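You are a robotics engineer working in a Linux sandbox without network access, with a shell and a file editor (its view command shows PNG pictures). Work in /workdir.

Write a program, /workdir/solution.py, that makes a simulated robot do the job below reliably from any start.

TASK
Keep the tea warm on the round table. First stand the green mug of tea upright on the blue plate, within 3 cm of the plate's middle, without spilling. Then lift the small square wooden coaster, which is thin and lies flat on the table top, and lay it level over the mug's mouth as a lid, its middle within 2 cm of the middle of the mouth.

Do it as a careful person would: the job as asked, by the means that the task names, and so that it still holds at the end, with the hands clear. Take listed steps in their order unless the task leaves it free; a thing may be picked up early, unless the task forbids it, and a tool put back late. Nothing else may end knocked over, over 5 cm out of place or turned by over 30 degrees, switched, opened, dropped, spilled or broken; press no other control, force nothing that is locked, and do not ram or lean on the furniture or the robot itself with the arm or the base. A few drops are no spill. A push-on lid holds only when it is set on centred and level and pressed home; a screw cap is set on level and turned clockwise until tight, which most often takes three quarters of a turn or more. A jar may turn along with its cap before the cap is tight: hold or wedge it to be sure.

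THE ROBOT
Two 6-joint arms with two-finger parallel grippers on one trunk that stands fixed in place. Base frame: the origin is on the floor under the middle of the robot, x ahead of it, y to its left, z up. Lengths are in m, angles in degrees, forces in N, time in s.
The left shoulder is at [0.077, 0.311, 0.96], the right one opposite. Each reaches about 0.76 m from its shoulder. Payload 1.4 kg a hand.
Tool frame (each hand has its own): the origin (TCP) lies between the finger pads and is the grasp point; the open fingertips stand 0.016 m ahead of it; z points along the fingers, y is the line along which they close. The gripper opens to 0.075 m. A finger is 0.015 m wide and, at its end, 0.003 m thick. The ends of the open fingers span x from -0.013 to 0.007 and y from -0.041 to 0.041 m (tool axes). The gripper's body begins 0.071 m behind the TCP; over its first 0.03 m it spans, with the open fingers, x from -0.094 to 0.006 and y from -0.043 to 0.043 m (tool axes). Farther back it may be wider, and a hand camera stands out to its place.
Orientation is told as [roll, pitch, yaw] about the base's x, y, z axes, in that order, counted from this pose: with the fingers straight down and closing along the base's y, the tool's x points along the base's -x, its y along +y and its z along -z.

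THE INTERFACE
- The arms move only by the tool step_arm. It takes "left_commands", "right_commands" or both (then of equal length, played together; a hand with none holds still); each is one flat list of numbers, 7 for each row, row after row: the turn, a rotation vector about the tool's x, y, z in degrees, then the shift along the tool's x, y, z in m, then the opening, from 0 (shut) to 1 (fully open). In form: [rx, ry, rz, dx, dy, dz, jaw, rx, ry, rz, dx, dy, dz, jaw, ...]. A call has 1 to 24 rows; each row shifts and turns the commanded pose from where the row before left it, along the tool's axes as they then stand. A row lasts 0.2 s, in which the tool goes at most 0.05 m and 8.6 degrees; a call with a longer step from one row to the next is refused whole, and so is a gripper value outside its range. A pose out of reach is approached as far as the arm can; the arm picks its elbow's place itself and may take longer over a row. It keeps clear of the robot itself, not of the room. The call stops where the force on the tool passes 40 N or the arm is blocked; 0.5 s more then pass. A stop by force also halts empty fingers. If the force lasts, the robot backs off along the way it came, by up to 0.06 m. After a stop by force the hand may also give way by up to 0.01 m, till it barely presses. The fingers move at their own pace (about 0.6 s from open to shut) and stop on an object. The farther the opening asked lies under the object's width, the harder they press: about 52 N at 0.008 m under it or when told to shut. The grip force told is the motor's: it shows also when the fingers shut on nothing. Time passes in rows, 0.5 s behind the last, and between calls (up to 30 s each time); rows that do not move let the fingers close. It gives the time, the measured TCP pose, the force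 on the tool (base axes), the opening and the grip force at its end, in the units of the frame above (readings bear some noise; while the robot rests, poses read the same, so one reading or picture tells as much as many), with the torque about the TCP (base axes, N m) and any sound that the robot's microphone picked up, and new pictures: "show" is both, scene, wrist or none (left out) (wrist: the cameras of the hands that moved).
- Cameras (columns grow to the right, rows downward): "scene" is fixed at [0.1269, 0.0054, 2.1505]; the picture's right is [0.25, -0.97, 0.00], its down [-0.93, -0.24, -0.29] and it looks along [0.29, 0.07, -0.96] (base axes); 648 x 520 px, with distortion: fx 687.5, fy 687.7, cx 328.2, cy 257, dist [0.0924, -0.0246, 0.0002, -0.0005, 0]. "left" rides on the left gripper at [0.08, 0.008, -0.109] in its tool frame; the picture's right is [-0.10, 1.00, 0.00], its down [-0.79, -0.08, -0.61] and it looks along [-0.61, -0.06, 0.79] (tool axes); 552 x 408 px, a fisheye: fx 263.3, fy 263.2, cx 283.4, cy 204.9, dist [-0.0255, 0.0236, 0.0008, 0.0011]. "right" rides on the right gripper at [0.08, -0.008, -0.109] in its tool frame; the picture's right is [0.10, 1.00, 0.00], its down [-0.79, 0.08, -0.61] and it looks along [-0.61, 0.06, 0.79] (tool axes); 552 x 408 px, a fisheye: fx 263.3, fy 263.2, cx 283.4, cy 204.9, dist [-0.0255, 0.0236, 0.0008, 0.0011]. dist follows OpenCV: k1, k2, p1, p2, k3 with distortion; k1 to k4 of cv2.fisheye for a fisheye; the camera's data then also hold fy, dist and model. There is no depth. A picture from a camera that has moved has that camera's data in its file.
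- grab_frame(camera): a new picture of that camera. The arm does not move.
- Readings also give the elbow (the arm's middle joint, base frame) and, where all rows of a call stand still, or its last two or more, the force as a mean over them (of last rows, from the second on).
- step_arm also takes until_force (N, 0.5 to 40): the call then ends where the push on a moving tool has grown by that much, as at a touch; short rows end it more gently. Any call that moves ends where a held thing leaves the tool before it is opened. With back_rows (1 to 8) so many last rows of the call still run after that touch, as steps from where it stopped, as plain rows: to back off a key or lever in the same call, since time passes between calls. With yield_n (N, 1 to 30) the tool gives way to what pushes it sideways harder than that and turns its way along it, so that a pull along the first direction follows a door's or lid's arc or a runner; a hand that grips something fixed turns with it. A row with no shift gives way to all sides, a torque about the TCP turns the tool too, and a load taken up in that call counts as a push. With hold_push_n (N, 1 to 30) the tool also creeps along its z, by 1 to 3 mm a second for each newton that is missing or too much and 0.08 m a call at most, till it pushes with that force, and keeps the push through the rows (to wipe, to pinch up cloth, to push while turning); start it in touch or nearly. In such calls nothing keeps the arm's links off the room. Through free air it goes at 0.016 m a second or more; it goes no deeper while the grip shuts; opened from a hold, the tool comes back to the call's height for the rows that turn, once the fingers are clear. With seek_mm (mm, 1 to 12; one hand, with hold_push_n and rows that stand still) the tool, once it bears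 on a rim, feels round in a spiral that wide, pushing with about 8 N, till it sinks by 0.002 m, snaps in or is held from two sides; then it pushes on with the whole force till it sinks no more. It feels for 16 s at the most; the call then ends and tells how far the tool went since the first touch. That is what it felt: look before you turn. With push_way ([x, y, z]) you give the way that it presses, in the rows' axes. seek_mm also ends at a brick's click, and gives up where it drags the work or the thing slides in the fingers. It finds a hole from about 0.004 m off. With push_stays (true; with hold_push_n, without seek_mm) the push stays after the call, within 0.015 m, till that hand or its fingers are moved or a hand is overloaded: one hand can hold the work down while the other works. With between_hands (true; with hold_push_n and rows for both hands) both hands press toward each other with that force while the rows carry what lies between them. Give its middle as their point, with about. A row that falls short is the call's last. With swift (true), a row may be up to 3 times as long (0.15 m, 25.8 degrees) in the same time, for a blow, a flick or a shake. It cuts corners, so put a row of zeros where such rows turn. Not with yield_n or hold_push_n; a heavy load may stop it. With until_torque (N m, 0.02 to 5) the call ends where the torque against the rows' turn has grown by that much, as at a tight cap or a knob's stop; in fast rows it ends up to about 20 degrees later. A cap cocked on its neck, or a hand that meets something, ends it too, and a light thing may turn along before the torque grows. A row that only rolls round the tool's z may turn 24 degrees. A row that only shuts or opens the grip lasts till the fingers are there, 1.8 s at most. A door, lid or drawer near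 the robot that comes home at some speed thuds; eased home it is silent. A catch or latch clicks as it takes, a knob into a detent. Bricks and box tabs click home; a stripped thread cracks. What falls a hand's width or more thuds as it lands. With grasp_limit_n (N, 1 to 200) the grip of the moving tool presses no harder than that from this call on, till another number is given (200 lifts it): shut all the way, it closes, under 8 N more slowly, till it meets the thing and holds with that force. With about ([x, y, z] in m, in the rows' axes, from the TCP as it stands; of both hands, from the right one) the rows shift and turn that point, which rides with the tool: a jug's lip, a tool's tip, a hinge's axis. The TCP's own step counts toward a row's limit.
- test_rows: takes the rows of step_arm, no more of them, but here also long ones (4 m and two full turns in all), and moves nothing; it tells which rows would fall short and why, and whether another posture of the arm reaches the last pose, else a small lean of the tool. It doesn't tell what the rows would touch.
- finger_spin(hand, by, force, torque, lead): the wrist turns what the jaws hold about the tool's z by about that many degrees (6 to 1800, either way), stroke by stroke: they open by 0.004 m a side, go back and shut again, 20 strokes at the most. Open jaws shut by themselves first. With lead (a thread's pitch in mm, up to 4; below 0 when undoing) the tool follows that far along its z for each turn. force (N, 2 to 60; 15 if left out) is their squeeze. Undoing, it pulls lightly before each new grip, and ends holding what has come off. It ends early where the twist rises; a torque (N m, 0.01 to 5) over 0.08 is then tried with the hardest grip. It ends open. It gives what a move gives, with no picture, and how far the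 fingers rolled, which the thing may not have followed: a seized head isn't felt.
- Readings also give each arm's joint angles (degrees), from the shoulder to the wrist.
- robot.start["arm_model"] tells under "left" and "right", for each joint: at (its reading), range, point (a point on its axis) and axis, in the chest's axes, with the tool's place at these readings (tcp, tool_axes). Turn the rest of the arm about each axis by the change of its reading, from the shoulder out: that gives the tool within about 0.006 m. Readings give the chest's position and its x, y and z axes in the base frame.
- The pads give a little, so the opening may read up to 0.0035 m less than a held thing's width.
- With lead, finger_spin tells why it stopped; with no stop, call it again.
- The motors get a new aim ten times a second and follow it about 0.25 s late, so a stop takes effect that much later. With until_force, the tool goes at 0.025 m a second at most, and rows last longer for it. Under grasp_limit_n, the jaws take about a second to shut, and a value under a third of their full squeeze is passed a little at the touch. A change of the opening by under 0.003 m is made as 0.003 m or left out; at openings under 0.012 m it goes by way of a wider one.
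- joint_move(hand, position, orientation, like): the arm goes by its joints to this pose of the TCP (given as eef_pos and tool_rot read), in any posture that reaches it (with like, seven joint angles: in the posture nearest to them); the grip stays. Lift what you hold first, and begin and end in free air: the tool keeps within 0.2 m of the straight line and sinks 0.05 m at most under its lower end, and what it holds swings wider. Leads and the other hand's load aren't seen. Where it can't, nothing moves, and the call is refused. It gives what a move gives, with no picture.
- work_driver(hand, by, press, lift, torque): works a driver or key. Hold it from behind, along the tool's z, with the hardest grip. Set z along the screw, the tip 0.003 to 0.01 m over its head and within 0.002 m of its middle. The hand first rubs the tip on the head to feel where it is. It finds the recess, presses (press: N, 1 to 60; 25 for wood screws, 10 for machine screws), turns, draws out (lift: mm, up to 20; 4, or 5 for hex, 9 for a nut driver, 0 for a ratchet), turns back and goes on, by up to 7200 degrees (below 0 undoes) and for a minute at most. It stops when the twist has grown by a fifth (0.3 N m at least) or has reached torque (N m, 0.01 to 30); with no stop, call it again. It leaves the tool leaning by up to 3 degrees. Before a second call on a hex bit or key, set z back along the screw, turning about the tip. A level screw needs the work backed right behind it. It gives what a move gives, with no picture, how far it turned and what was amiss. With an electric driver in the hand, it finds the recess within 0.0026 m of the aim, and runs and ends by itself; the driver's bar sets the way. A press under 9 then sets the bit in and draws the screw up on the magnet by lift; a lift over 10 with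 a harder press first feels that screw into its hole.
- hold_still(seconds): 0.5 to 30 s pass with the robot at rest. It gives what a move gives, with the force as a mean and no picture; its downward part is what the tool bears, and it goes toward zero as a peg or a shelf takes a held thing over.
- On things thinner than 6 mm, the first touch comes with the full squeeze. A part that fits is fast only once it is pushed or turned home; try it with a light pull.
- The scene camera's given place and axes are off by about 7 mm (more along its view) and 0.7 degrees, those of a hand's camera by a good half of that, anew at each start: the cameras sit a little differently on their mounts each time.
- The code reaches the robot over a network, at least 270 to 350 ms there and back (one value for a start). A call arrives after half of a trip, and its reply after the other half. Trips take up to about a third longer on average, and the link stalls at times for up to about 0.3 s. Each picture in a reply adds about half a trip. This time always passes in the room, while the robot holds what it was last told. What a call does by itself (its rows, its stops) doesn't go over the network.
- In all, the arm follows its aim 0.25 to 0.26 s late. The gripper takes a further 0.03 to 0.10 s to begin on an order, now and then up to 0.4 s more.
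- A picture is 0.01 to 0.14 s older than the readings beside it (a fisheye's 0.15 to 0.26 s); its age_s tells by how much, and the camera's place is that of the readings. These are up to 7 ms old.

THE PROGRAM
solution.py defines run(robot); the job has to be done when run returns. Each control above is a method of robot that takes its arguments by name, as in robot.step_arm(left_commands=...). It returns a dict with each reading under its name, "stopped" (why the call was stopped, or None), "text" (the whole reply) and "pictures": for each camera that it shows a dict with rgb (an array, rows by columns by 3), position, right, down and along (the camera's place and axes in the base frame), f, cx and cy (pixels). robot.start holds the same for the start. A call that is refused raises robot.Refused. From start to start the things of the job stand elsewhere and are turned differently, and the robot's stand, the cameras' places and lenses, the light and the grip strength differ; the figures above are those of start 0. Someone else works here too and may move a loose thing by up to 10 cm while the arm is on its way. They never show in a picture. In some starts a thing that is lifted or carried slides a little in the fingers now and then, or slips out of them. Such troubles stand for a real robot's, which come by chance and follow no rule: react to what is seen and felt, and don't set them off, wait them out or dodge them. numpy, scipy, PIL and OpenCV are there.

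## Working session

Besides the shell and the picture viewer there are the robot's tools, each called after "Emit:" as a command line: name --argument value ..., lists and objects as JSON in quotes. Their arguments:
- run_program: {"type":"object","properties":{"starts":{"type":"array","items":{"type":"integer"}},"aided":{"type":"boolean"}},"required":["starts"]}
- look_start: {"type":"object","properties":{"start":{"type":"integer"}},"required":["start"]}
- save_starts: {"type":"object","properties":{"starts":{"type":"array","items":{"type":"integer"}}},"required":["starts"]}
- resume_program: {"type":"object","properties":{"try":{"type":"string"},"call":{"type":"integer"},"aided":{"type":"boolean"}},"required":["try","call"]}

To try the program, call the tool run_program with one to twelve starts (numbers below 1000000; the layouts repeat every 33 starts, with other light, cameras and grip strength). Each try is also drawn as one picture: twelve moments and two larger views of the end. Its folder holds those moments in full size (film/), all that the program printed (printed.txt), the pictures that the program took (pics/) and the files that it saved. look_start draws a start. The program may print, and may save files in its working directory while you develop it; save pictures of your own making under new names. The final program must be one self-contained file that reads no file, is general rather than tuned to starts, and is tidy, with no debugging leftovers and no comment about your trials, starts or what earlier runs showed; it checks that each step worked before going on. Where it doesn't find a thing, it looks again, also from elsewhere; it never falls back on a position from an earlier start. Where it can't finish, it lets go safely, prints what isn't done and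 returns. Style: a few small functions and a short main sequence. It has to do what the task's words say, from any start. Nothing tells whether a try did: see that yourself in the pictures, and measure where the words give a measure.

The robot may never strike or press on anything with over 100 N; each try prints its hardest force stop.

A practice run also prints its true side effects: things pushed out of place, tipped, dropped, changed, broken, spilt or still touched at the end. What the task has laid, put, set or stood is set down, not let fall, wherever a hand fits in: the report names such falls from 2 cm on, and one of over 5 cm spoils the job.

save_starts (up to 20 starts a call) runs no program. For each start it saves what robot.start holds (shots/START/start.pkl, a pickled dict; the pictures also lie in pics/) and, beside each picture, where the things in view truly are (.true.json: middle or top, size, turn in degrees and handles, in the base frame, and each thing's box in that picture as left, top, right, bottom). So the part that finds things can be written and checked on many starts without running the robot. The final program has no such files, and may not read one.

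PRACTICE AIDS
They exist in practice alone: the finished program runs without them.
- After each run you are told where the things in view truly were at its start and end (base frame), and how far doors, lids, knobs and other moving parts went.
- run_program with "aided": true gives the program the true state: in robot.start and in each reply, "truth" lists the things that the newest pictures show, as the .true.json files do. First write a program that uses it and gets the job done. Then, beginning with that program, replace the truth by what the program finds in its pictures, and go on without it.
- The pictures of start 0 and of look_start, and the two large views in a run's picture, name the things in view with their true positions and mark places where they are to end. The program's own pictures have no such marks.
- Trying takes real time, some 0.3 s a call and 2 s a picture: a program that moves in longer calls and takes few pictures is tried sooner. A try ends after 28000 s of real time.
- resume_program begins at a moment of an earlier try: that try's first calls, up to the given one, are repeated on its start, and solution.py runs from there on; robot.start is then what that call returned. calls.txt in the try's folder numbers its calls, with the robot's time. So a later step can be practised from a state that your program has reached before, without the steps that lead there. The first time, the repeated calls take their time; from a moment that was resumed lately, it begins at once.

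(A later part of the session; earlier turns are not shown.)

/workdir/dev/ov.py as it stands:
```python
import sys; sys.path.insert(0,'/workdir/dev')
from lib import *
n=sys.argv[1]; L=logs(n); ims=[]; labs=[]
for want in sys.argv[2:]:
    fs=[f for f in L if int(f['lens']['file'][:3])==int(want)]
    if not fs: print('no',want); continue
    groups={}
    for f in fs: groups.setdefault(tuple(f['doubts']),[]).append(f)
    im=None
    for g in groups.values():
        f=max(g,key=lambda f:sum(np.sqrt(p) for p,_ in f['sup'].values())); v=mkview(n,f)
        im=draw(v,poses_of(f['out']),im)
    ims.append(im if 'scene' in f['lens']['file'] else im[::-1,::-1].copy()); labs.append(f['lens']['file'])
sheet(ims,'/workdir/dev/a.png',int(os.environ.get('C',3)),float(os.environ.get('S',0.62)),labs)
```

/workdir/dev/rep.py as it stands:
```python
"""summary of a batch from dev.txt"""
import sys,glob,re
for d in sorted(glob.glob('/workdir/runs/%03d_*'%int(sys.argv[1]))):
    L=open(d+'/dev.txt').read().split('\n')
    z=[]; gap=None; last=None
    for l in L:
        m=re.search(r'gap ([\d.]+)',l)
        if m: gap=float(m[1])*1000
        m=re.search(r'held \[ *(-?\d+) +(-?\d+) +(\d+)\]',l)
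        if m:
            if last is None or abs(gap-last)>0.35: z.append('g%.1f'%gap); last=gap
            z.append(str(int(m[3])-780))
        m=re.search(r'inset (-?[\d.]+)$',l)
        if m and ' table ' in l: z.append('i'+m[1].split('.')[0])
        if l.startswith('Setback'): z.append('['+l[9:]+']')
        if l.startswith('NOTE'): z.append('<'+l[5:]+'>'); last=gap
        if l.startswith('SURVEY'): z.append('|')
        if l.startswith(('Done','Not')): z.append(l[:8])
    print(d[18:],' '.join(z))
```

Emit:
run_program --starts '[30,23,25,31,9,17,19,29]' --aided true

```text
start 30: the program ran to its end; ended at 215 s after 116 calls; force stops 0; side effects: none; picture: runs/024_start30/film.png
truly, at the start (base frame, m): green mug middle [0.684, 0.172, 0.826], turned -90.0 degrees; waffle plate top [0.553, -0.082, 0.786], turned 93.0 degrees; wooden coaster middle [0.635, -0.292, 0.783], turned 151.0 degrees; side plate middle [0.553, -0.082, 0.79], turned 93.0 degrees
truly, at the end (base frame, m): green mug middle [0.552, -0.101, 0.832], turned -119.0 degrees; waffle plate top [0.553, -0.082, 0.786], turned 93.0 degrees; wooden coaster middle [0.554, -0.073, 0.881], turned 77.0 degrees
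truly, parts that move: bamboo turntable turns from 0 (shut) to 360 (open) degrees: 0 at the start, 0 to 0 on the way, 0 at the end
Setback: the right hand doesn't see the coaster where it was

start 23: the program ran to its end; ended at 149 s after 84 calls; force stops 0; side effects: none; picture: runs/024_start23/film.png
truly, at the start (base frame, m): green mug middle [0.637, 0.17, 0.826], turned -90.0 degrees; waffle plate top [0.672, -0.013, 0.786], turned 180.0 degrees; wooden coaster middle [0.549, -0.225, 0.783], turned 138.0 degrees
truly, at the end (base frame, m): green mug middle [0.675, -0.031, 0.832], turned -100.0 degrees; waffle plate top [0.672, -0.013, 0.786], turned 180.0 degrees; wooden coaster middle [0.666, -0.004, 0.881], turned 75.0 degrees
truly, parts that move: bamboo turntable turns from 0 (shut) to 360 (open) degrees: 0 at the start, 0 to 0 on the way, 0 at the end

start 25: the program ran to its end; ended at 156 s after 90 calls; force stops 0; side effects: none; picture: runs/024_start25/film.png
truly, at the start (base frame, m): green mug middle [0.697, 0.2, 0.826], turned -90.0 degrees; waffle plate top [0.618, -0.087, 0.786], turned 6.0 degrees; wooden coaster middle [0.638, -0.271, 0.783], turned 170.0 degrees; side plate middle [0.618, -0.087, 0.79], turned 6.0 degrees
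truly, at the end (base frame, m): green mug middle [0.618, -0.103, 0.832], turned -113.0 degrees; waffle plate top [0.618, -0.087, 0.786], turned 6.0 degrees; wooden coaster middle [0.621, -0.076, 0.881], turned 109.0 degrees
truly, parts that move: bamboo turntable turns from 0 (shut) to 360 (open) degrees: 0 at the start, 0 to 0 on the way, 0 at the end

start 31: the program ran to its end; ended at 656 s after 408 calls; force stops 0; side effects: none; picture: runs/024_start31/film.png
truly, at the start (base frame, m): green mug middle [0.648, 0.232, 0.826], turned -90.0 degrees; waffle plate top [0.691, -0.048, 0.786], turned 165.0 degrees; wooden coaster middle [0.663, -0.248, 0.783], turned 59.0 degrees
truly, at the end (base frame, m): green mug middle [0.707, -0.059, 0.832], turned -53.0 degrees; waffle plate top [0.69, -0.048, 0.786], turned 165.0 degrees; wooden coaster middle [0.689, -0.051, 0.881], turned 97.0 degrees
truly, parts that move: bamboo turntable turns from 0 (shut) to 360 (open) degrees: 0 at the start, 0 to 0 on the way, 0 at the end
Setback: the right hand stays 47 mm off its goal
Setback: stopped in row 3 (right hand): the arm was blocked; the commanded pose is now the measured one
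Setback: the right hand stays 28 mm off its goal
Setback: the right hand stays 13 mm off its goal
Setback: the right hand stays 39 mm off its goal
Setback: the right hand stays 39 mm off its goal
Setback: the right hand stays 53 mm off its goal
Setback: the right hand stays 60 mm off its goal
Setback: the right hand stays 58 mm off its goal
Setback: the right hand stays 64 mm off its goal
Setback: the right hand stays 66 mm off its goal
Setback: the right hand stays 64 mm off its goal
Setback: the right hand stays 79 mm off its goal
Setback: the right hand stays 76 mm off its goal
Setback: the right hand stays 79 mm off its goal
Setback: the mug has left the fingers
Setback: the mug has left the fingers
Setback: the right hand doesn't see the coaster where it was

start 9: the program ran to its end; ended at 214 s after 121 calls; force stops 0; side effects: none; picture: runs/024_start9/film.png
truly, at the start (base frame, m): green mug middle [0.642, 0.15, 0.826], turned -90.0 degrees; waffle plate top [0.73, -0.082, 0.786], turned -100.0 degrees; wooden coaster middle [0.573, -0.295, 0.783], turned 173.0 degrees
truly, at the end (base frame, m): green mug middle [0.732, -0.095, 0.832], turned -101.0 degrees; waffle plate top [0.73, -0.082, 0.786], turned -100.0 degrees; wooden coaster middle [0.731, -0.073, 0.881], turned 109.0 degrees
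truly, parts that move: bamboo turntable turns from 0 (shut) to 360 (open) degrees: 0 at the start, 0 to 0 on the way, 0 at the end

start 17: the program ran to its end; ended at 211 s after 121 calls; force stops 0; side effects: none; picture: runs/024_start17/film.png
truly, at the start (base frame, m): green mug middle [0.607, 0.138, 0.826], turned -90.0 degrees; waffle plate top [0.65, -0.07, 0.786], turned -90.0 degrees; wooden coaster middle [0.667, -0.251, 0.783], turned -146.0 degrees; side plate middle [0.65, -0.07, 0.79], turned -90.0 degrees
truly, at the end (base frame, m): green mug middle [0.649, -0.081, 0.832], turned -129.0 degrees; waffle plate top [0.65, -0.07, 0.786], turned -90.0 degrees; wooden coaster middle [0.653, -0.062, 0.881], turned -179.0 degrees
truly, parts that move: bamboo turntable turns from 0 (shut) to 360 (open) degrees: 0 at the start, 0 to 0 on the way, 0 at the end

start 19: the program ran to its end; ended at 194 s after 119 calls; force stops 0; side effects: none; picture: runs/024_start19/film.png
truly, at the start (base frame, m): green mug middle [0.511, 0.195, 0.826], turned -90.0 degrees; waffle plate top [0.616, -0.098, 0.786], turned -97.0 degrees; wooden coaster middle [0.565, -0.284, 0.783], turned -87.0 degrees; side plate middle [0.616, -0.098, 0.79], turned -97.0 degrees
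truly, at the end (base frame, m): green mug middle [0.61, -0.109, 0.832], turned -125.0 degrees; waffle plate top [0.616, -0.098, 0.786], turned -97.0 degrees; wooden coaster middle [0.615, -0.085, 0.881], turned -160.0 degrees
truly, parts that move: bamboo turntable turns from 0 (shut) to 360 (open) degrees: 0 at the start, 0 to 0 on the way, 0 at the end

start 29: the program ran to its end; ended at 210 s after 124 calls; force stops 0; side effects: none; picture: runs/024_start29/film.png
truly, at the start (base frame, m): green mug middle [0.613, 0.167, 0.826], turned -90.0 degrees; waffle plate top [0.644, -0.11, 0.786], turned -71.0 degrees; wooden coaster middle [0.689, -0.34, 0.783], turned -1.0 degrees; side plate middle [0.644, -0.11, 0.79], turned -71.0 degrees
truly, at the end (base frame, m): green mug middle [0.642, -0.125, 0.832], turned -109.0 degrees; waffle plate top [0.644, -0.11, 0.786], turned -71.0 degrees; wooden coaster middle [0.641, -0.102, 0.881], turned -55.0 degrees
truly, parts that move: bamboo turntable turns from 0 (shut) to 360 (open) degrees: 0 at the start, 0 to 0 on the way, 0 at the end
```

```bash
cd /workdir && python3 dev/rep.py 24 | cut -c1-520; grep -v TRUTH runs/024_start31/dev.txt | sed -n '38,78p' | sed -E 's/\|t[0-9].*//' | cut -c1-230
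```

```text
start17 | <dip 58 gap 0.0070> 11 17 5 12 22 3 | <lean [550  77 780] [0. 0.] 104/133 109/134 96/134 19/131 true tilt 0> <dip 46 gap 0.0074> 21 27 23 10 | <press dip 56> i102 i39 i24 i23 i20 | g4.4 58 152 119 131 116 110 99 | Done: th
start19 | <dip 36 gap 0.0093> 11 2 3 4 3 3 2 3 5 6 8 14 8 32 18 9 | <press dip 60> i86 i37 i32 i30 i28 i24 | g4.6 56 140 125 110 100 | Done: th
start23 | <dip 37 gap 0.0079> 5 9 32 18 20 9 | <press dip 60> i41 i31 i26 | g4.7 61 135 126 109 98 | Done: th
start25 | <dip 36 gap 0.0087> 3 15 4 11 14 32 19 9 | <press dip 60> i69 i34 i31 i27 | g4.6 59 142 125 113 99 | Done: th
start29 | <dip 58 gap 0.0076> 6 20 9 5 15 11 27 21 3 | <lean [575  52 780] [0. 0.] 100/133 104/131 90/128 14/125 true tilt 0> <dip 53 gap 0.0063> 22 31 20 11 13 10 | <press dip 54> i81 i35 i30 i28 | g4.6 57 142 128 109 100 | Done: th
start30 | <dip 45 gap 0.0076> 9 11 6 7 13 29 26 19 10 | [the right hand doesn't see the coaster where it was] | <press dip 60> i142 i129 | <press dip 60> i83 i35 i30 i30 i28 | g4.6 59 146 125 110 100 | Done: th
start31 | <dip 56 gap 0.0077> 10 7 13 12 11 20 3 | <lean [570  71 780] [0. 0.] 79/114 82/114 72/114 24/117 true tilt 0> <dip 37 gap 0.0070> 17 26 32 g5.8 19 19 18 17 | <lean [727 -27 787] [-6.2 -4.6] 79/99 78/97 30/89 22/43 true tilt 5> <dip 28 gap 0.0082> 34 20 9 8 9 9 [the right hand stays 47 mm off its goal] | [stopped in row 3 (right hand): the arm was blocked; the commanded pose is now the measured one] | g7.3 22 9 9 9 9 9 [the right hand stays 28 mm off its goal] | 17 19 9 9 17 24 [the right hand stays 13 mm 
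start9 | <dip 51 gap 0.0073> 11 11 6 7 14 12 13 5 | <dip 27 gap 0.0079> g7.2 4 10 31 15 19 9 | <press dip 60> i42 i31 i30 i29 i28 | g4.5 57 140 123 106 98 | Done: th
 37 t68 l travel/drive/drive [ 332  431 1033] miss [2 1 3] F [2.0, 0.2, 1.0] gap 0.0397 trim [0. 0. 0. 0. 0. 0.]  q [ 34.3  -5.4   8.3 155.8 -26.4  53.4]
SURVEY {'table': ([1061, -33, 780], 0), 'plate': ([690, -56, 780], 0), 'mug': ([570, 71, 780], -105), 'coaster': ([662, -256, 780], 59)} inset 132 m35/37 p86/84 m35/37 c37/49
 39 t74 r travel/drive/drive [510  66 962] miss [-2 -2  2] F [-1.4, -1.1, -0.2] gap 0.0400 trim [0. 0. 0. 0. 0. 0.]  q [ 38.8  32.6  -9.  102.2   1.1  -0.7]
   look 040_right table err [  1 -11 -13] [-2.2  1.9 -0.5] chg [  1 -11 -13] miss [ -1 -12 -10] [-2.1  1.8 -0.3] t101/117 p57/56 m75/111 c0/0
NOTE lean [570  71 780] [0. 0.] 79/114 82/114 72/114 24/117 true tilt 0
   look 041_right mug err [  2 -10 -13] [-2.2  1.9 -0.6] chg [1 1 0] miss [  0 -12 -10] [-2.1  1.9 -0.5] t99/116 p56/56 m78/112 c0/0
 42 t78 r travel/drive/drive [522  73 940] miss [ 1 -3  4] F [-2.7, -3.3, -1.0] gap 0.0400 trim [0. 0. 0. 0. 0. 0.]  q [ 39.5  36.8 -12.7 100.7   1.1  -0.3]
   look 043_right mug err [  4 -12 -13] [-2.2  1.9 -0.9] chg [ 2 -2 -1] miss [ 3 -5  3] [ 0.2 -0.4 -0.3] t102/119 p47/45 m78/110 c0/0
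 44 t81 r move/drive/drive [532  83 910] miss [ 1 -2  1] F [-2.8, -2.4, 0.5] gap 0.0400 trim [0. 0. 0. 0. 0. 0.]  q [ 39.9  41.7 -14.2  97.5   1.   -0.1]
   look 045_right mug err [  4 -13 -13] [-2.2  2.  -0.8] chg [ 0 -1  0] miss [ 0 -2  2] [ 0.2 -0.1  0.1] t93/113 p42/43 m74/116 c0/0
 46 t84 r move/drive/drive [548  98 865] miss [-1 -1  1] F [-6.6, -5.5, 0.3] gap 0.0400 trim [ 0.1  0.1 -0.1  0.1 -0.   0. ]  q [ 40.1  50.4 -19.   93.9   0.8  -0.1]
   look 047_right mug err [  4 -14 -14] [-2.1  1.8 -0.2] chg [ 0 -1 -1] miss [ 0 -2  0] [ 0.1 -0.1  0.5] t70/72 p39/39 m61/77 c0/0
 48 t88 r pinch/pinch/open [550  98 865] miss [1 0 2] F [-1.8, -1.4, 0.5] gap 0.0070 trim [ 0.1  0.2 -0.2 -0.  -0.   0. ]  q [ 40.1  50.5 -19.1  93.    0.9  -0.2]
 49 t89 r pinch/pinch/relax [550  98 866] miss [0 0 1] F [6.9, 4.9, 0.5] gap 0.0070 trim [0. 0. 0. 0. 0. 0.]  q [ 40.1  50.4 -19.1  93.1   0.9  -0.2]
 50 t91 r move/drive/drive [551  98 868] miss [1 0 3] F [4.9, 3.7, -2.7] gap 0.0070 trim [0. 0. 0. 0. 0. 0.]  q [ 40.1  50.3 -19.1  92.8   0.5  -0.3]
NOTE dip 37 gap 0.0070
 51 t92 r move_mug/drive/drive [551  97 882] miss [-2 -2 -4] F [-1.2, -1.6, -6.7] gap 0.0070 trim [0. 0. 0. 0. 0. 0.]  q [ 39.9  50.2 -23.4  99.1   1.   -0.1]
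   look 052_right plate err [  0 -15 -15] [-2.4  2.6 -0.3] chg [-3 -1 -1] miss [-5 -2 -5] [-0.6  1.2  0. ] t73/75 p40/41 c0/0
 53 t95 r move/drive/drive [553 100 888] miss [-1  0  2] F [-5.9, -5.4, -4.1] gap 0.0070 trim [ 0.   0.  -0.3  0.  -0.  -0. ]  q [ 40.   51.1 -26.5 100.7   0.5  -0.6]
   look 054_right plate err [  1 -15 -14] [-2.2  2.5 -0.1] chg [0 0 1] miss [-1  0  3] [0.4 0.4 0.2] t73/78 p39/38 c0/0
 55 t97 r move_mug/drive/drive [570  83 898] miss [1 0 3] F [-1.9, -1.0, -6.7] gap 0.0070 trim [ 0.   0.1 -0.3 -0.1 -0.2 -0.1]  q [ 37.7  51.  -27.7 101.2   1.4  -1.4]
   look 056_right plate err [ -1 -13 -15] [-2.2  2.7 -0.1] chg [-1  2 -1] miss [-1  2  2] [ 0.3  0.3 -0.1] t86/96 p27/27 c0/0
 57 t102 r move_mug/drive/drive [671 -28 881] miss [-1 -1 -2] F [-3.1, -1.4, -3.8] gap 0.0058 trim [ 0.   0.1  0.  -0.4 -0.2 -0.2]  q [ 23.3  62.6 -46.4 109.5   9.   -7.6]
   look 058_right plate err [ -3 -11 -14] [-1.3  3.  -0.2] chg [-2  2  1] miss [-2  1 -1] [ 0.4  0.6 -0.1] t108/118 p43/43 c0/0
 59 t105 r move/drive/drive [677 -22 880] miss [ 7  4 11] F [-8.3, -3.1, -2.3] gap 0.0058 trim [ 0.   0.1  0.1 -0.6 -0.1 -0.1]  q [ 23.3  62.8 -44.4 104.7   8.9  -7.6]
 60 t107 r move/drive/drive [675 -23 877] miss [6 3 9] F [-2.9, -1.1, 0.9] gap 0.0058 trim [ 0.   0.1  0.1 -0.6 -0.1 -0.1]  q [ 23.2  63.  -44.8 105.4   9.4  -7.8]
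   look 061_right plate err [ -1 -11 -11] [-1.2  2.7 -0.3] chg [1 0 3] miss [ 7  3 12] [ 1.  -2.2  0.1] t100/113 p42/42 c0/0
 62 t110 r move/drive/drive [682 -20 880] miss [ 6  3 16] F [6.4, 2.8, 5.2] gap 0.0058 trim [ 0.   0.1  0.1 -0.6 -0.1 -0.1]  q [ 23.3  63.1 -43.1 101.2   9.3  -7.9]
   look 063_right plate err [ -1 -12 -12] [-1.2  2.6 -0.4] chg [0 0 0] miss [ 6  3 16] [ 0.9 -2.5  0.1] t96/108 p42/42 c0/0
 64 t113 r move/drive/drive [686 -18 879] miss [ 4  2 16] F [0.5, 0.0, 4.6] gap 0.0058 trim [ 0.   0.1  0.1 -0.6 -0.1 -0.1]  q [ 23.3  63.2 -42.1  98.6   9.4  -8. ]
   look 065_right plate err [ -1 -12 -12] [-1.2  2.6 -0.3] chg [0 0 0] miss [ 4  2 16] [ 0.5 -1.6  0.1] t89/105 p42/42 c0/0
 66 t116 r set_down/let_go/relax [686 -18 881] miss [0 0 2] F [3.7, 1.3, 0.6] gap 0.0058 trim [0. 0. 0. 0. 0. 0.]  q [ 23.4  63.  -42.1  98.7   9.2  -8. ]
 67 t118 r set_down/let_go/open [687 -18 882] miss [0 1 2] F [0.0, -0.3, 0.5] gap 0.0397 trim [0. 0. 0. 0. 0. 0.]  q [ 23.4  63.  -42.1  98.4   9.4  -8. ]
 68 t120 r move/drive/drive [662 -33 936] miss [0 2 3] F [10.1, 4.1, 0.6] gap 0.0397 trim [0. 0. 0. 0. 0. 0.]  q [ 23.   50.9 -31.4  99.7   9.5  -8.1]
 69 t125 r travel/drive/drive [ 331 -431 1033] miss [ 1 -1  3] F [0.3, -0.7, 0.1] gap 0.0397 trim [0. 0. 0. 0. 0. 0.]  q [-32.7  -8.6  10.2 155.2  27.1 -47.5]
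SURVEY {'table': ([1061, -33, 780], 0), 'plate': ([690, -56, 780], 0), 'mug': ([719, -35, 786], -84), 'coaster': ([663, -256, 780], 59)} inset 133 m33/34 p77/83 m33/34 c38/49
 71 t130 r travel/drive/drive [659 -25 970] miss [1 1 7] F [8.5, 3.9, 2.6] gap 0.0397 trim [0. 0. 0. 0. 0. 0.]  q [ 25.3  46.9 -28.8  96.5   1.   -0.7]
   look 072_right table err [  1 -11 -17] [-1.2  2.2  0.4] chg [ 1  1 -5] miss [3 2 1] [ 0.1 -0.9  1. ] t116/135 p9/10 m49/93 c0/0
NOTE lean [727 -27 787] [-6.2 -4.6] 79/99 78/97 30/89 22/43 true tilt 5
   look 073_right mug err [  1 -11 -17] [-1.4  2.1  0.7] chg [1 0 0] miss [3 2 1] [-0.  -1.   1.3] t114/134 p9/10 m78/99 c0/0
 74 t135 r travel/drive/drive [663 -25 947] miss [0 3 9] F [-1.1, -0.6, -0.3] gap 0.0397 trim [0. 0. 0. 0. 0. 0.]  q [ 24.   48.2 -27.3  93.9   6.1  -2. ]
```

```bash
cd /workdir && grep -v TRUTH runs/024_start31/dev.txt | sed -n '57,150p' | sed -E 's/err \[.*\|m/m/; s/trim \[[^]]*\]//; s/move\/drive\/drive//' | cut -c1-190 | awk 'NR<14 || NR>24'
```

```text
   look 054_right plate m61/76 held [572  71 806] tilt [1.  0.1] grip [ 68 -33  49] 
 55 t97 r move_mug/drive/drive [570  83 898] miss [1 0 3] F [-1.9, -1.0, -6.7] gap 0.0070   q [ 37.7  51.  -27.7 101.2   1.4  -1.4]
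   look 056_right plate m57/68 held [590  58 812] tilt [ 0.1 -0.7] grip [ 68 -33  51] 
 57 t102 r move_mug/drive/drive [671 -28 881] miss [-1 -1 -2] F [-3.1, -1.4, -3.8] gap 0.0058   q [ 23.3  62.6 -46.4 109.5   9.   -7.6]
   look 058_right plate m39/70 held [693 -52 799] tilt [ 0.7 -1.6] grip [ 62 -34  55] 
 59 t105 r  [677 -22 880] miss [ 7  4 11] F [-8.3, -3.1, -2.3] gap 0.0058   q [ 23.3  62.8 -44.4 104.7   8.9  -7.6]
 60 t107 r  [675 -23 877] miss [6 3 9] F [-2.9, -1.1, 0.9] gap 0.0058   q [ 23.2  63.  -44.8 105.4   9.4  -7.8]
   look 061_right plate m38/69 held [704 -47 799] tilt [-2.  -2.7] grip [ 61 -34  55] 
 62 t110 r  [682 -20 880] miss [ 6  3 16] F [6.4, 2.8, 5.2] gap 0.0058   q [ 23.3  63.1 -43.1 101.2   9.3  -7.9]
   look 063_right plate m49/77 held [717 -41 798] tilt [-6.6 -5.5] grip [ 60 -35  59] 
 64 t113 r  [686 -18 879] miss [ 4  2 16] F [0.5, 0.0, 4.6] gap 0.0058   q [ 23.3  63.2 -42.1  98.6   9.4  -8. ]
   look 065_right plate m58/76 held [726 -36 797] tilt [-10.9  -7.5] grip [ 58 -35  63] 
 66 t116 r set_down/let_go/relax [686 -18 881] miss [0 0 2] F [3.7, 1.3, 0.6] gap 0.0058   q [ 23.4  63.  -42.1  98.7   9.2  -8. ]
   look 077_right mug err [  3 -10 -15] [-1.4  2.4  0.9] chg [ 2 -1  2] miss [1 0 4] [0.  0.2 0.1] t105/117 p30/34 m71/114 c0/0|t106/117 p30/34 m68/114 c0/0  
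 78 t141 r  [702  -5 873] miss [ 0 -2  2] F [-8.4, -3.1, 1.2] gap 0.0397   q [ 24.4  65.4 -42.4  92.2   5.6  -1.9]
   look 079_right mug err [  5 -11 -17] [-0.9  3.   0.4] chg [ 1 -1 -2] miss [ 2 -3  0] [ 0.7  0.1 -0.4] t69/91 p23/41 m57/76 c0/0|t69/92 p23/40 m58/76 c0/0  
 80 t145 r pinch/pinch/open [703  -4 872] miss [ 1 -1  1] F [-8.4, -3.8, 0.3] gap 0.0082   q [ 24.4  65.8 -43.7  93.4   5.8  -1.8]
 81 t146 r pinch/pinch/relax [703  -5 873] miss [0 0 1] F [0.7, 1.2, 0.6] gap 0.0082   q [ 24.4  65.8 -43.9  93.6   5.8  -1.8]
 82 t148 r  [705  -4 876] miss [2 0 4] F [9.7, 3.9, -2.8] gap 0.0082   q [ 24.4  65.6 -43.6  92.7   5.7  -1.8]
NOTE dip 28 gap 0.0082
 83 t149 r move_mug/drive/drive [698  -3 905] miss [-16  -7   9] F [-8.1, -4.7, -2.1] gap 0.0082   q [ 25.1  73.1 -69.9 117.8   4.3  -3.5]
   look 084_right plate m59/69 held [698 -43 814] tilt [-0.7  0.3] grip [ 70 -36  47] 
 85 t152 r  [679 -10 883] miss [-35 -16 -13] F [-3.2, -2.0, -0.4] gap 0.0082   q [ 25.   74.4 -69.8 119.7   4.9  -3.5]
   look 086_right plate m58/69 held [692 -43 800] tilt [1.2 0.7] grip [ 70 -36  47] 
 87 t155 r  [677  -9 872] miss [-38 -15 -24] F [-10.4, -4.5, -2.9] gap 0.0082   q [ 24.9  74.9 -68.8 118.9   5.5  -3.4]
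   look 088_right plate m59/70 held [691 -43 789] tilt [2.  0.6] grip [ 69 -36  47] 
 89 t158 r  [681  -9 874] miss [-33 -14 -22] F [9.0, 4.0, -2.5] gap 0.0080   q [ 24.8  75.3 -69.1 117.7   5.2  -3.4]
   look 090_right plate m58/69 held [696 -41 788] tilt [0.8 0.3] grip [ 69 -37  47] 
 91 t160 r  [680  -9 874] miss [-34 -15 -21] F [-8.8, -2.7, -4.1] gap 0.0080   q [ 24.7  73.9 -66.4 116.5   5.5  -3.4]
   look 092_right plate m59/70 held [695 -42 789] tilt [1.3 0.4] grip [ 69 -37  47] 
 93 t163 r  [681 -10 873] miss [-34 -15 -22] F [-4.0, -1.3, -4.1] gap 0.0080   q [ 24.7  75.3 -69.3 118.8   5.   -3.4]
   look 094_right plate m57/70 held [694 -44 789] tilt [1.2 0.6] grip [ 69 -37  48] 
Setback: the right hand stays 47 mm off its goal
 95 t166 r travel/drive/drive [687  -5 909] miss [ -3   2 -15] F [16.9, 7.2, -4.0] gap 0.0080   q [ 24.6  66.  -53.7 105.    5.9  -1.8]
SURVEY {'table': ([1061, -33, 780], 0), 'plate': ([690, -56, 780], 0), 'mug': ([694, -44, 789], -84), 'coaster': ([658, -391, 780], 41)} inset 50 p58/87 c19/46
 98 t170 r move_mug/drive/drive [675 -10 871] miss [-1 -2 -1] F [-4.4, -2.3, 0.3] gap 0.0073   q [ 25.   73.9 -66.7 118.5   4.7  -2.4] stops so far: 1
Setback: stopped in row 3 (right hand): the arm was blocked; the commanded pose is now the measured one
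 99 t172 l travel/drive/drive [ 381  372 1081] miss [1 2 1] F [-2.9, -1.8, -3.4] gap 0.0397   q [ 22.    2.3  -9.9 165.9 -29.   54.8] stops so far: 1
100 t174 r travel/drive/drive [684  -6 893] miss [ -5   1 -31] F [18.8, 9.1, -5.1] gap 0.0073   q [ 24.6  67.2 -53.6 105.5   5.8  -1.8] stops so far: 1
SURVEY {'table': ([1061, -33, 780], 0), 'plate': ([691, -56, 780], 0), 'mug': ([694, -44, 789], -84), 'coaster': ([655, -387, 780], 41)} inset 50 p53/87 c19/46
102 t176 r move_mug/drive/drive [684  -4 903] miss [-5 -2 13] F [-4.0, -3.2, -3.1] gap 0.0073   q [ 25.3  72.7 -68.2 116.4   4.2  -2.7] stops so far: 1
   look 103_right plate m64/70 held [699 -39 802] tilt [-1.6 -1.2] grip [ 68 -36  50] 
104 t179 r  [672 -10 874] miss [-16  -9 -16] F [11.0, 5.4, -4.3] gap 0.0073   q [ 25.4  74.3 -68.7 120.7   4.4  -3. ] stops so far: 1
   look 105_right plate m64/70 held [687 -43 789] tilt [2.  0.5] grip [ 68 -36  49] 
106 t182 r  [674  -9 873] miss [-14  -7 -16] F [-1.9, -1.6, -2.1] gap 0.0073   q [ 25.5  75.7 -71.2 121.5   4.2  -3.3] stops so far: 1
   look 107_right plate m65/70 held [689 -42 789] tilt [0.3 0.3] grip [ 68 -36  51] 
108 t184 r  [672 -10 874] miss [-17  -9 -16] F [7.9, 3.8, -4.0] gap 0.0073   q [ 25.5  75.3 -70.7 121.8   4.1  -3.3] stops so far: 1
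   look 109_right plate m64/70 held [687 -43 789] tilt [0.7 0.6] grip [ 68 -36  51] 
110 t187 r  [671 -10 874] miss [-18  -8 -16] F [0.4, 0.2, -2.6] gap 0.0073   q [ 25.5  76.1 -72.5 123.3   4.4  -3.2] stops so far: 1
   look 111_right plate m64/70 held [684 -43 789] tilt [1.1 0.6] grip [ 68 -36  51] 
112 t190 r  [670 -10 874] miss [-19  -9 -16] F [0.9, 0.3, -2.6] gap 0.0073   q [ 25.6  76.1 -72.6 123.4   4.3  -3.3] stops so far: 1
   look 113_right plate m64/70 held [684 -43 789] tilt [1.1 0.6] grip [ 68 -36  51] 
Setback: the right hand stays 28 mm off its goal
114 t193 r travel/drive/drive [685 -10 899] miss [ -5   1 -25] F [16.5, 8.4, -4.5] gap 0.0073   q [ 24.6  66.7 -53.9 106.    5.8  -1.8] stops so far: 1
SURVEY {'table': ([1061, -33, 780], 0), 'plate': ([691, -56, 780], 0), 'mug': ([684, -43, 789], -84), 'coaster': ([656, -389, 780], 41)} inset 50 p55/87 c19/46
116 t196 r move_mug/drive/drive [674 -11 885] miss [-18  -8  -5] F [-9.0, -4.7, -3.6] gap 0.0072   q [ 25.3  73.5 -68.9 120.4   4.1  -3. ] stops so far: 1
   look 117_right plate m71/76 held [689 -44 797] tilt [0.9 0.2] grip [ 67 -36  50] 
118 t198 r  [675 -11 883] miss [-17  -8  -6] F [1.1, 0.3, -2.2] gap 0.0071   q [ 25.3  75.1 -72.  122.7   4.2  -3. ] stops so far: 1
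   look 119_right plate m66/70 held [689 -43 799] tilt [ 0.  -0.1] grip [ 67 -36  51] 
120 t201 r  [667 -15 863] miss [-25 -11 -27] F [3.4, 1.2, -5.4] gap 0.0071   q [ 25.2  78.4 -76.2 126.7   4.3  -2.9] stops so far: 1
   look 121_right plate m65/70 held [687 -44 789] tilt [1.5 0.2] grip [ 67 -36  50] 
122 t204 r  [672 -12 877] miss [-19  -9 -12] F [0.9, 0.7, -7.9] gap 0.0071   q [ 25.2  77.5 -76.2 125.3   4.2  -3.3] stops so far: 1
   look 123_right plate m64/70 held [689 -44 789] tilt [0.9 0.4] grip [ 67 -36  51] 
124 t206 r  [677 -10 896] miss [-15  -7   6] F [4.5, 2.4, -6.0] gap 0.0071   q [ 25.2  73.6 -71.1 121.6   4.1  -3.2] stops so far: 1
   look 125_right plate m72/76 held [681 -47 797] tilt [2.5 1. ] grip [ 67 -36  50] 
126 t209 r  [672 -12 861] miss [-19  -9 -28] F [-2.3, -1.1, -3.2] gap 0.0071   q [ 25.3  75.3 -72.6 121.4   4.1  -3.4] stops so far: 1
   look 127_right plate m71/76 held [696 -41 804] tilt [-0.8 -0.4] grip [ 67 -36  50] 
Setback: the right hand stays 13 mm off its goal
128 t212 l travel/drive/drive [301 471 994] miss [1 1 4] F [2.9, 3.9, 2.4] gap 0.0397   q [ 47.2   0.8  10.8 162.3 -35.   84.3] stops so far: 1
129 t214 r travel/drive/drive [690  -6 908] miss [  0   3 -15] F [11.9, 6.0, -3.9] gap 0.0071   q [ 24.6  67.2 -55.5 105.1   5.7  -1.7] stops so far: 1
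SURVEY {'table': ([1061, -33, 780], 0), 'plate': ([690, -56, 780], 0), 'mug': ([696, -41, 804], -85), 'coaster': ([649, -381, 780], 39)} inset 50 p55/87 c19/46
131 t217 r move_mug/drive/drive [675 -10 887] miss [-24 -13  -5] F [-10.9, -6.3, -3.6] gap 0.0072   q [ 25.3  72.1 -66.2 118.6   4.1  -3.2] stops so far: 1
   look 132_right plate m72/77 held [692 -43 802] tilt [ 0.2 -0.1] grip [ 67 -36  50] 
133 t220 r  [674  -9 873] miss [-25 -12 -19] F [-10.0, -4.8, -4.0] gap 0.0072   q [ 25.5  73.1 -65.8 118.9   4.4  -3.3] stops so far: 1
   look 134_right plate m71/77 held [689 -42 789] tilt [1.4 0.5] grip [ 67 -36  50] 
135 t222 r  [674 -10 873] miss [-25 -12 -19] F [1.1, 0.7, -2.9] gap 0.0072   q [ 25.4  74.3 -68.5 120.5   4.3  -3.3] stops so far: 1
   look 136_right plate m70/77 held [687 -43 789] tilt [1.7 0.6] grip [ 67 -36  50] 
137 t225 r  [674 -10 870] miss [-25 -12 -21] F [10.3, 4.4, -2.7] gap 0.0072   q [ 25.5  74.7 -68.3 119.7   4.1  -3.4] stops so far: 1
   look 138_right plate m70/77 held [691 -41 790] tilt [0.7 0.2] grip [ 67 -36  50] 
139 t227 r  [676  -9 881] miss [-24 -11 -10] F [-9.4, -4.8, -2.7] gap 0.0072   q [ 25.5  73.6 -68.  119.5   4.2  -3.3] stops so far: 1
   look 140_right plate m72/77 held [685 -44 790] tilt [2.  0.9] grip [ 67 -36  50] 
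141 t230 r  [671 -10 873] miss [-28 -13 -18] F [-3.1, -2.3, -1.8] gap 0.0072   q [ 25.4  74.2 -68.5 121.1   4.2  -3.4] stops so far: 1
   look 142_right plate m72/77 held [685 -44 790] tilt [2.1 0.9] grip [ 67 -36  50] 
```

```bash
cd /workdir && C=3 S=0.5 python3 dev/ov.py 24_31 56 58 61 65 72 84
```

```text
(no output)
```

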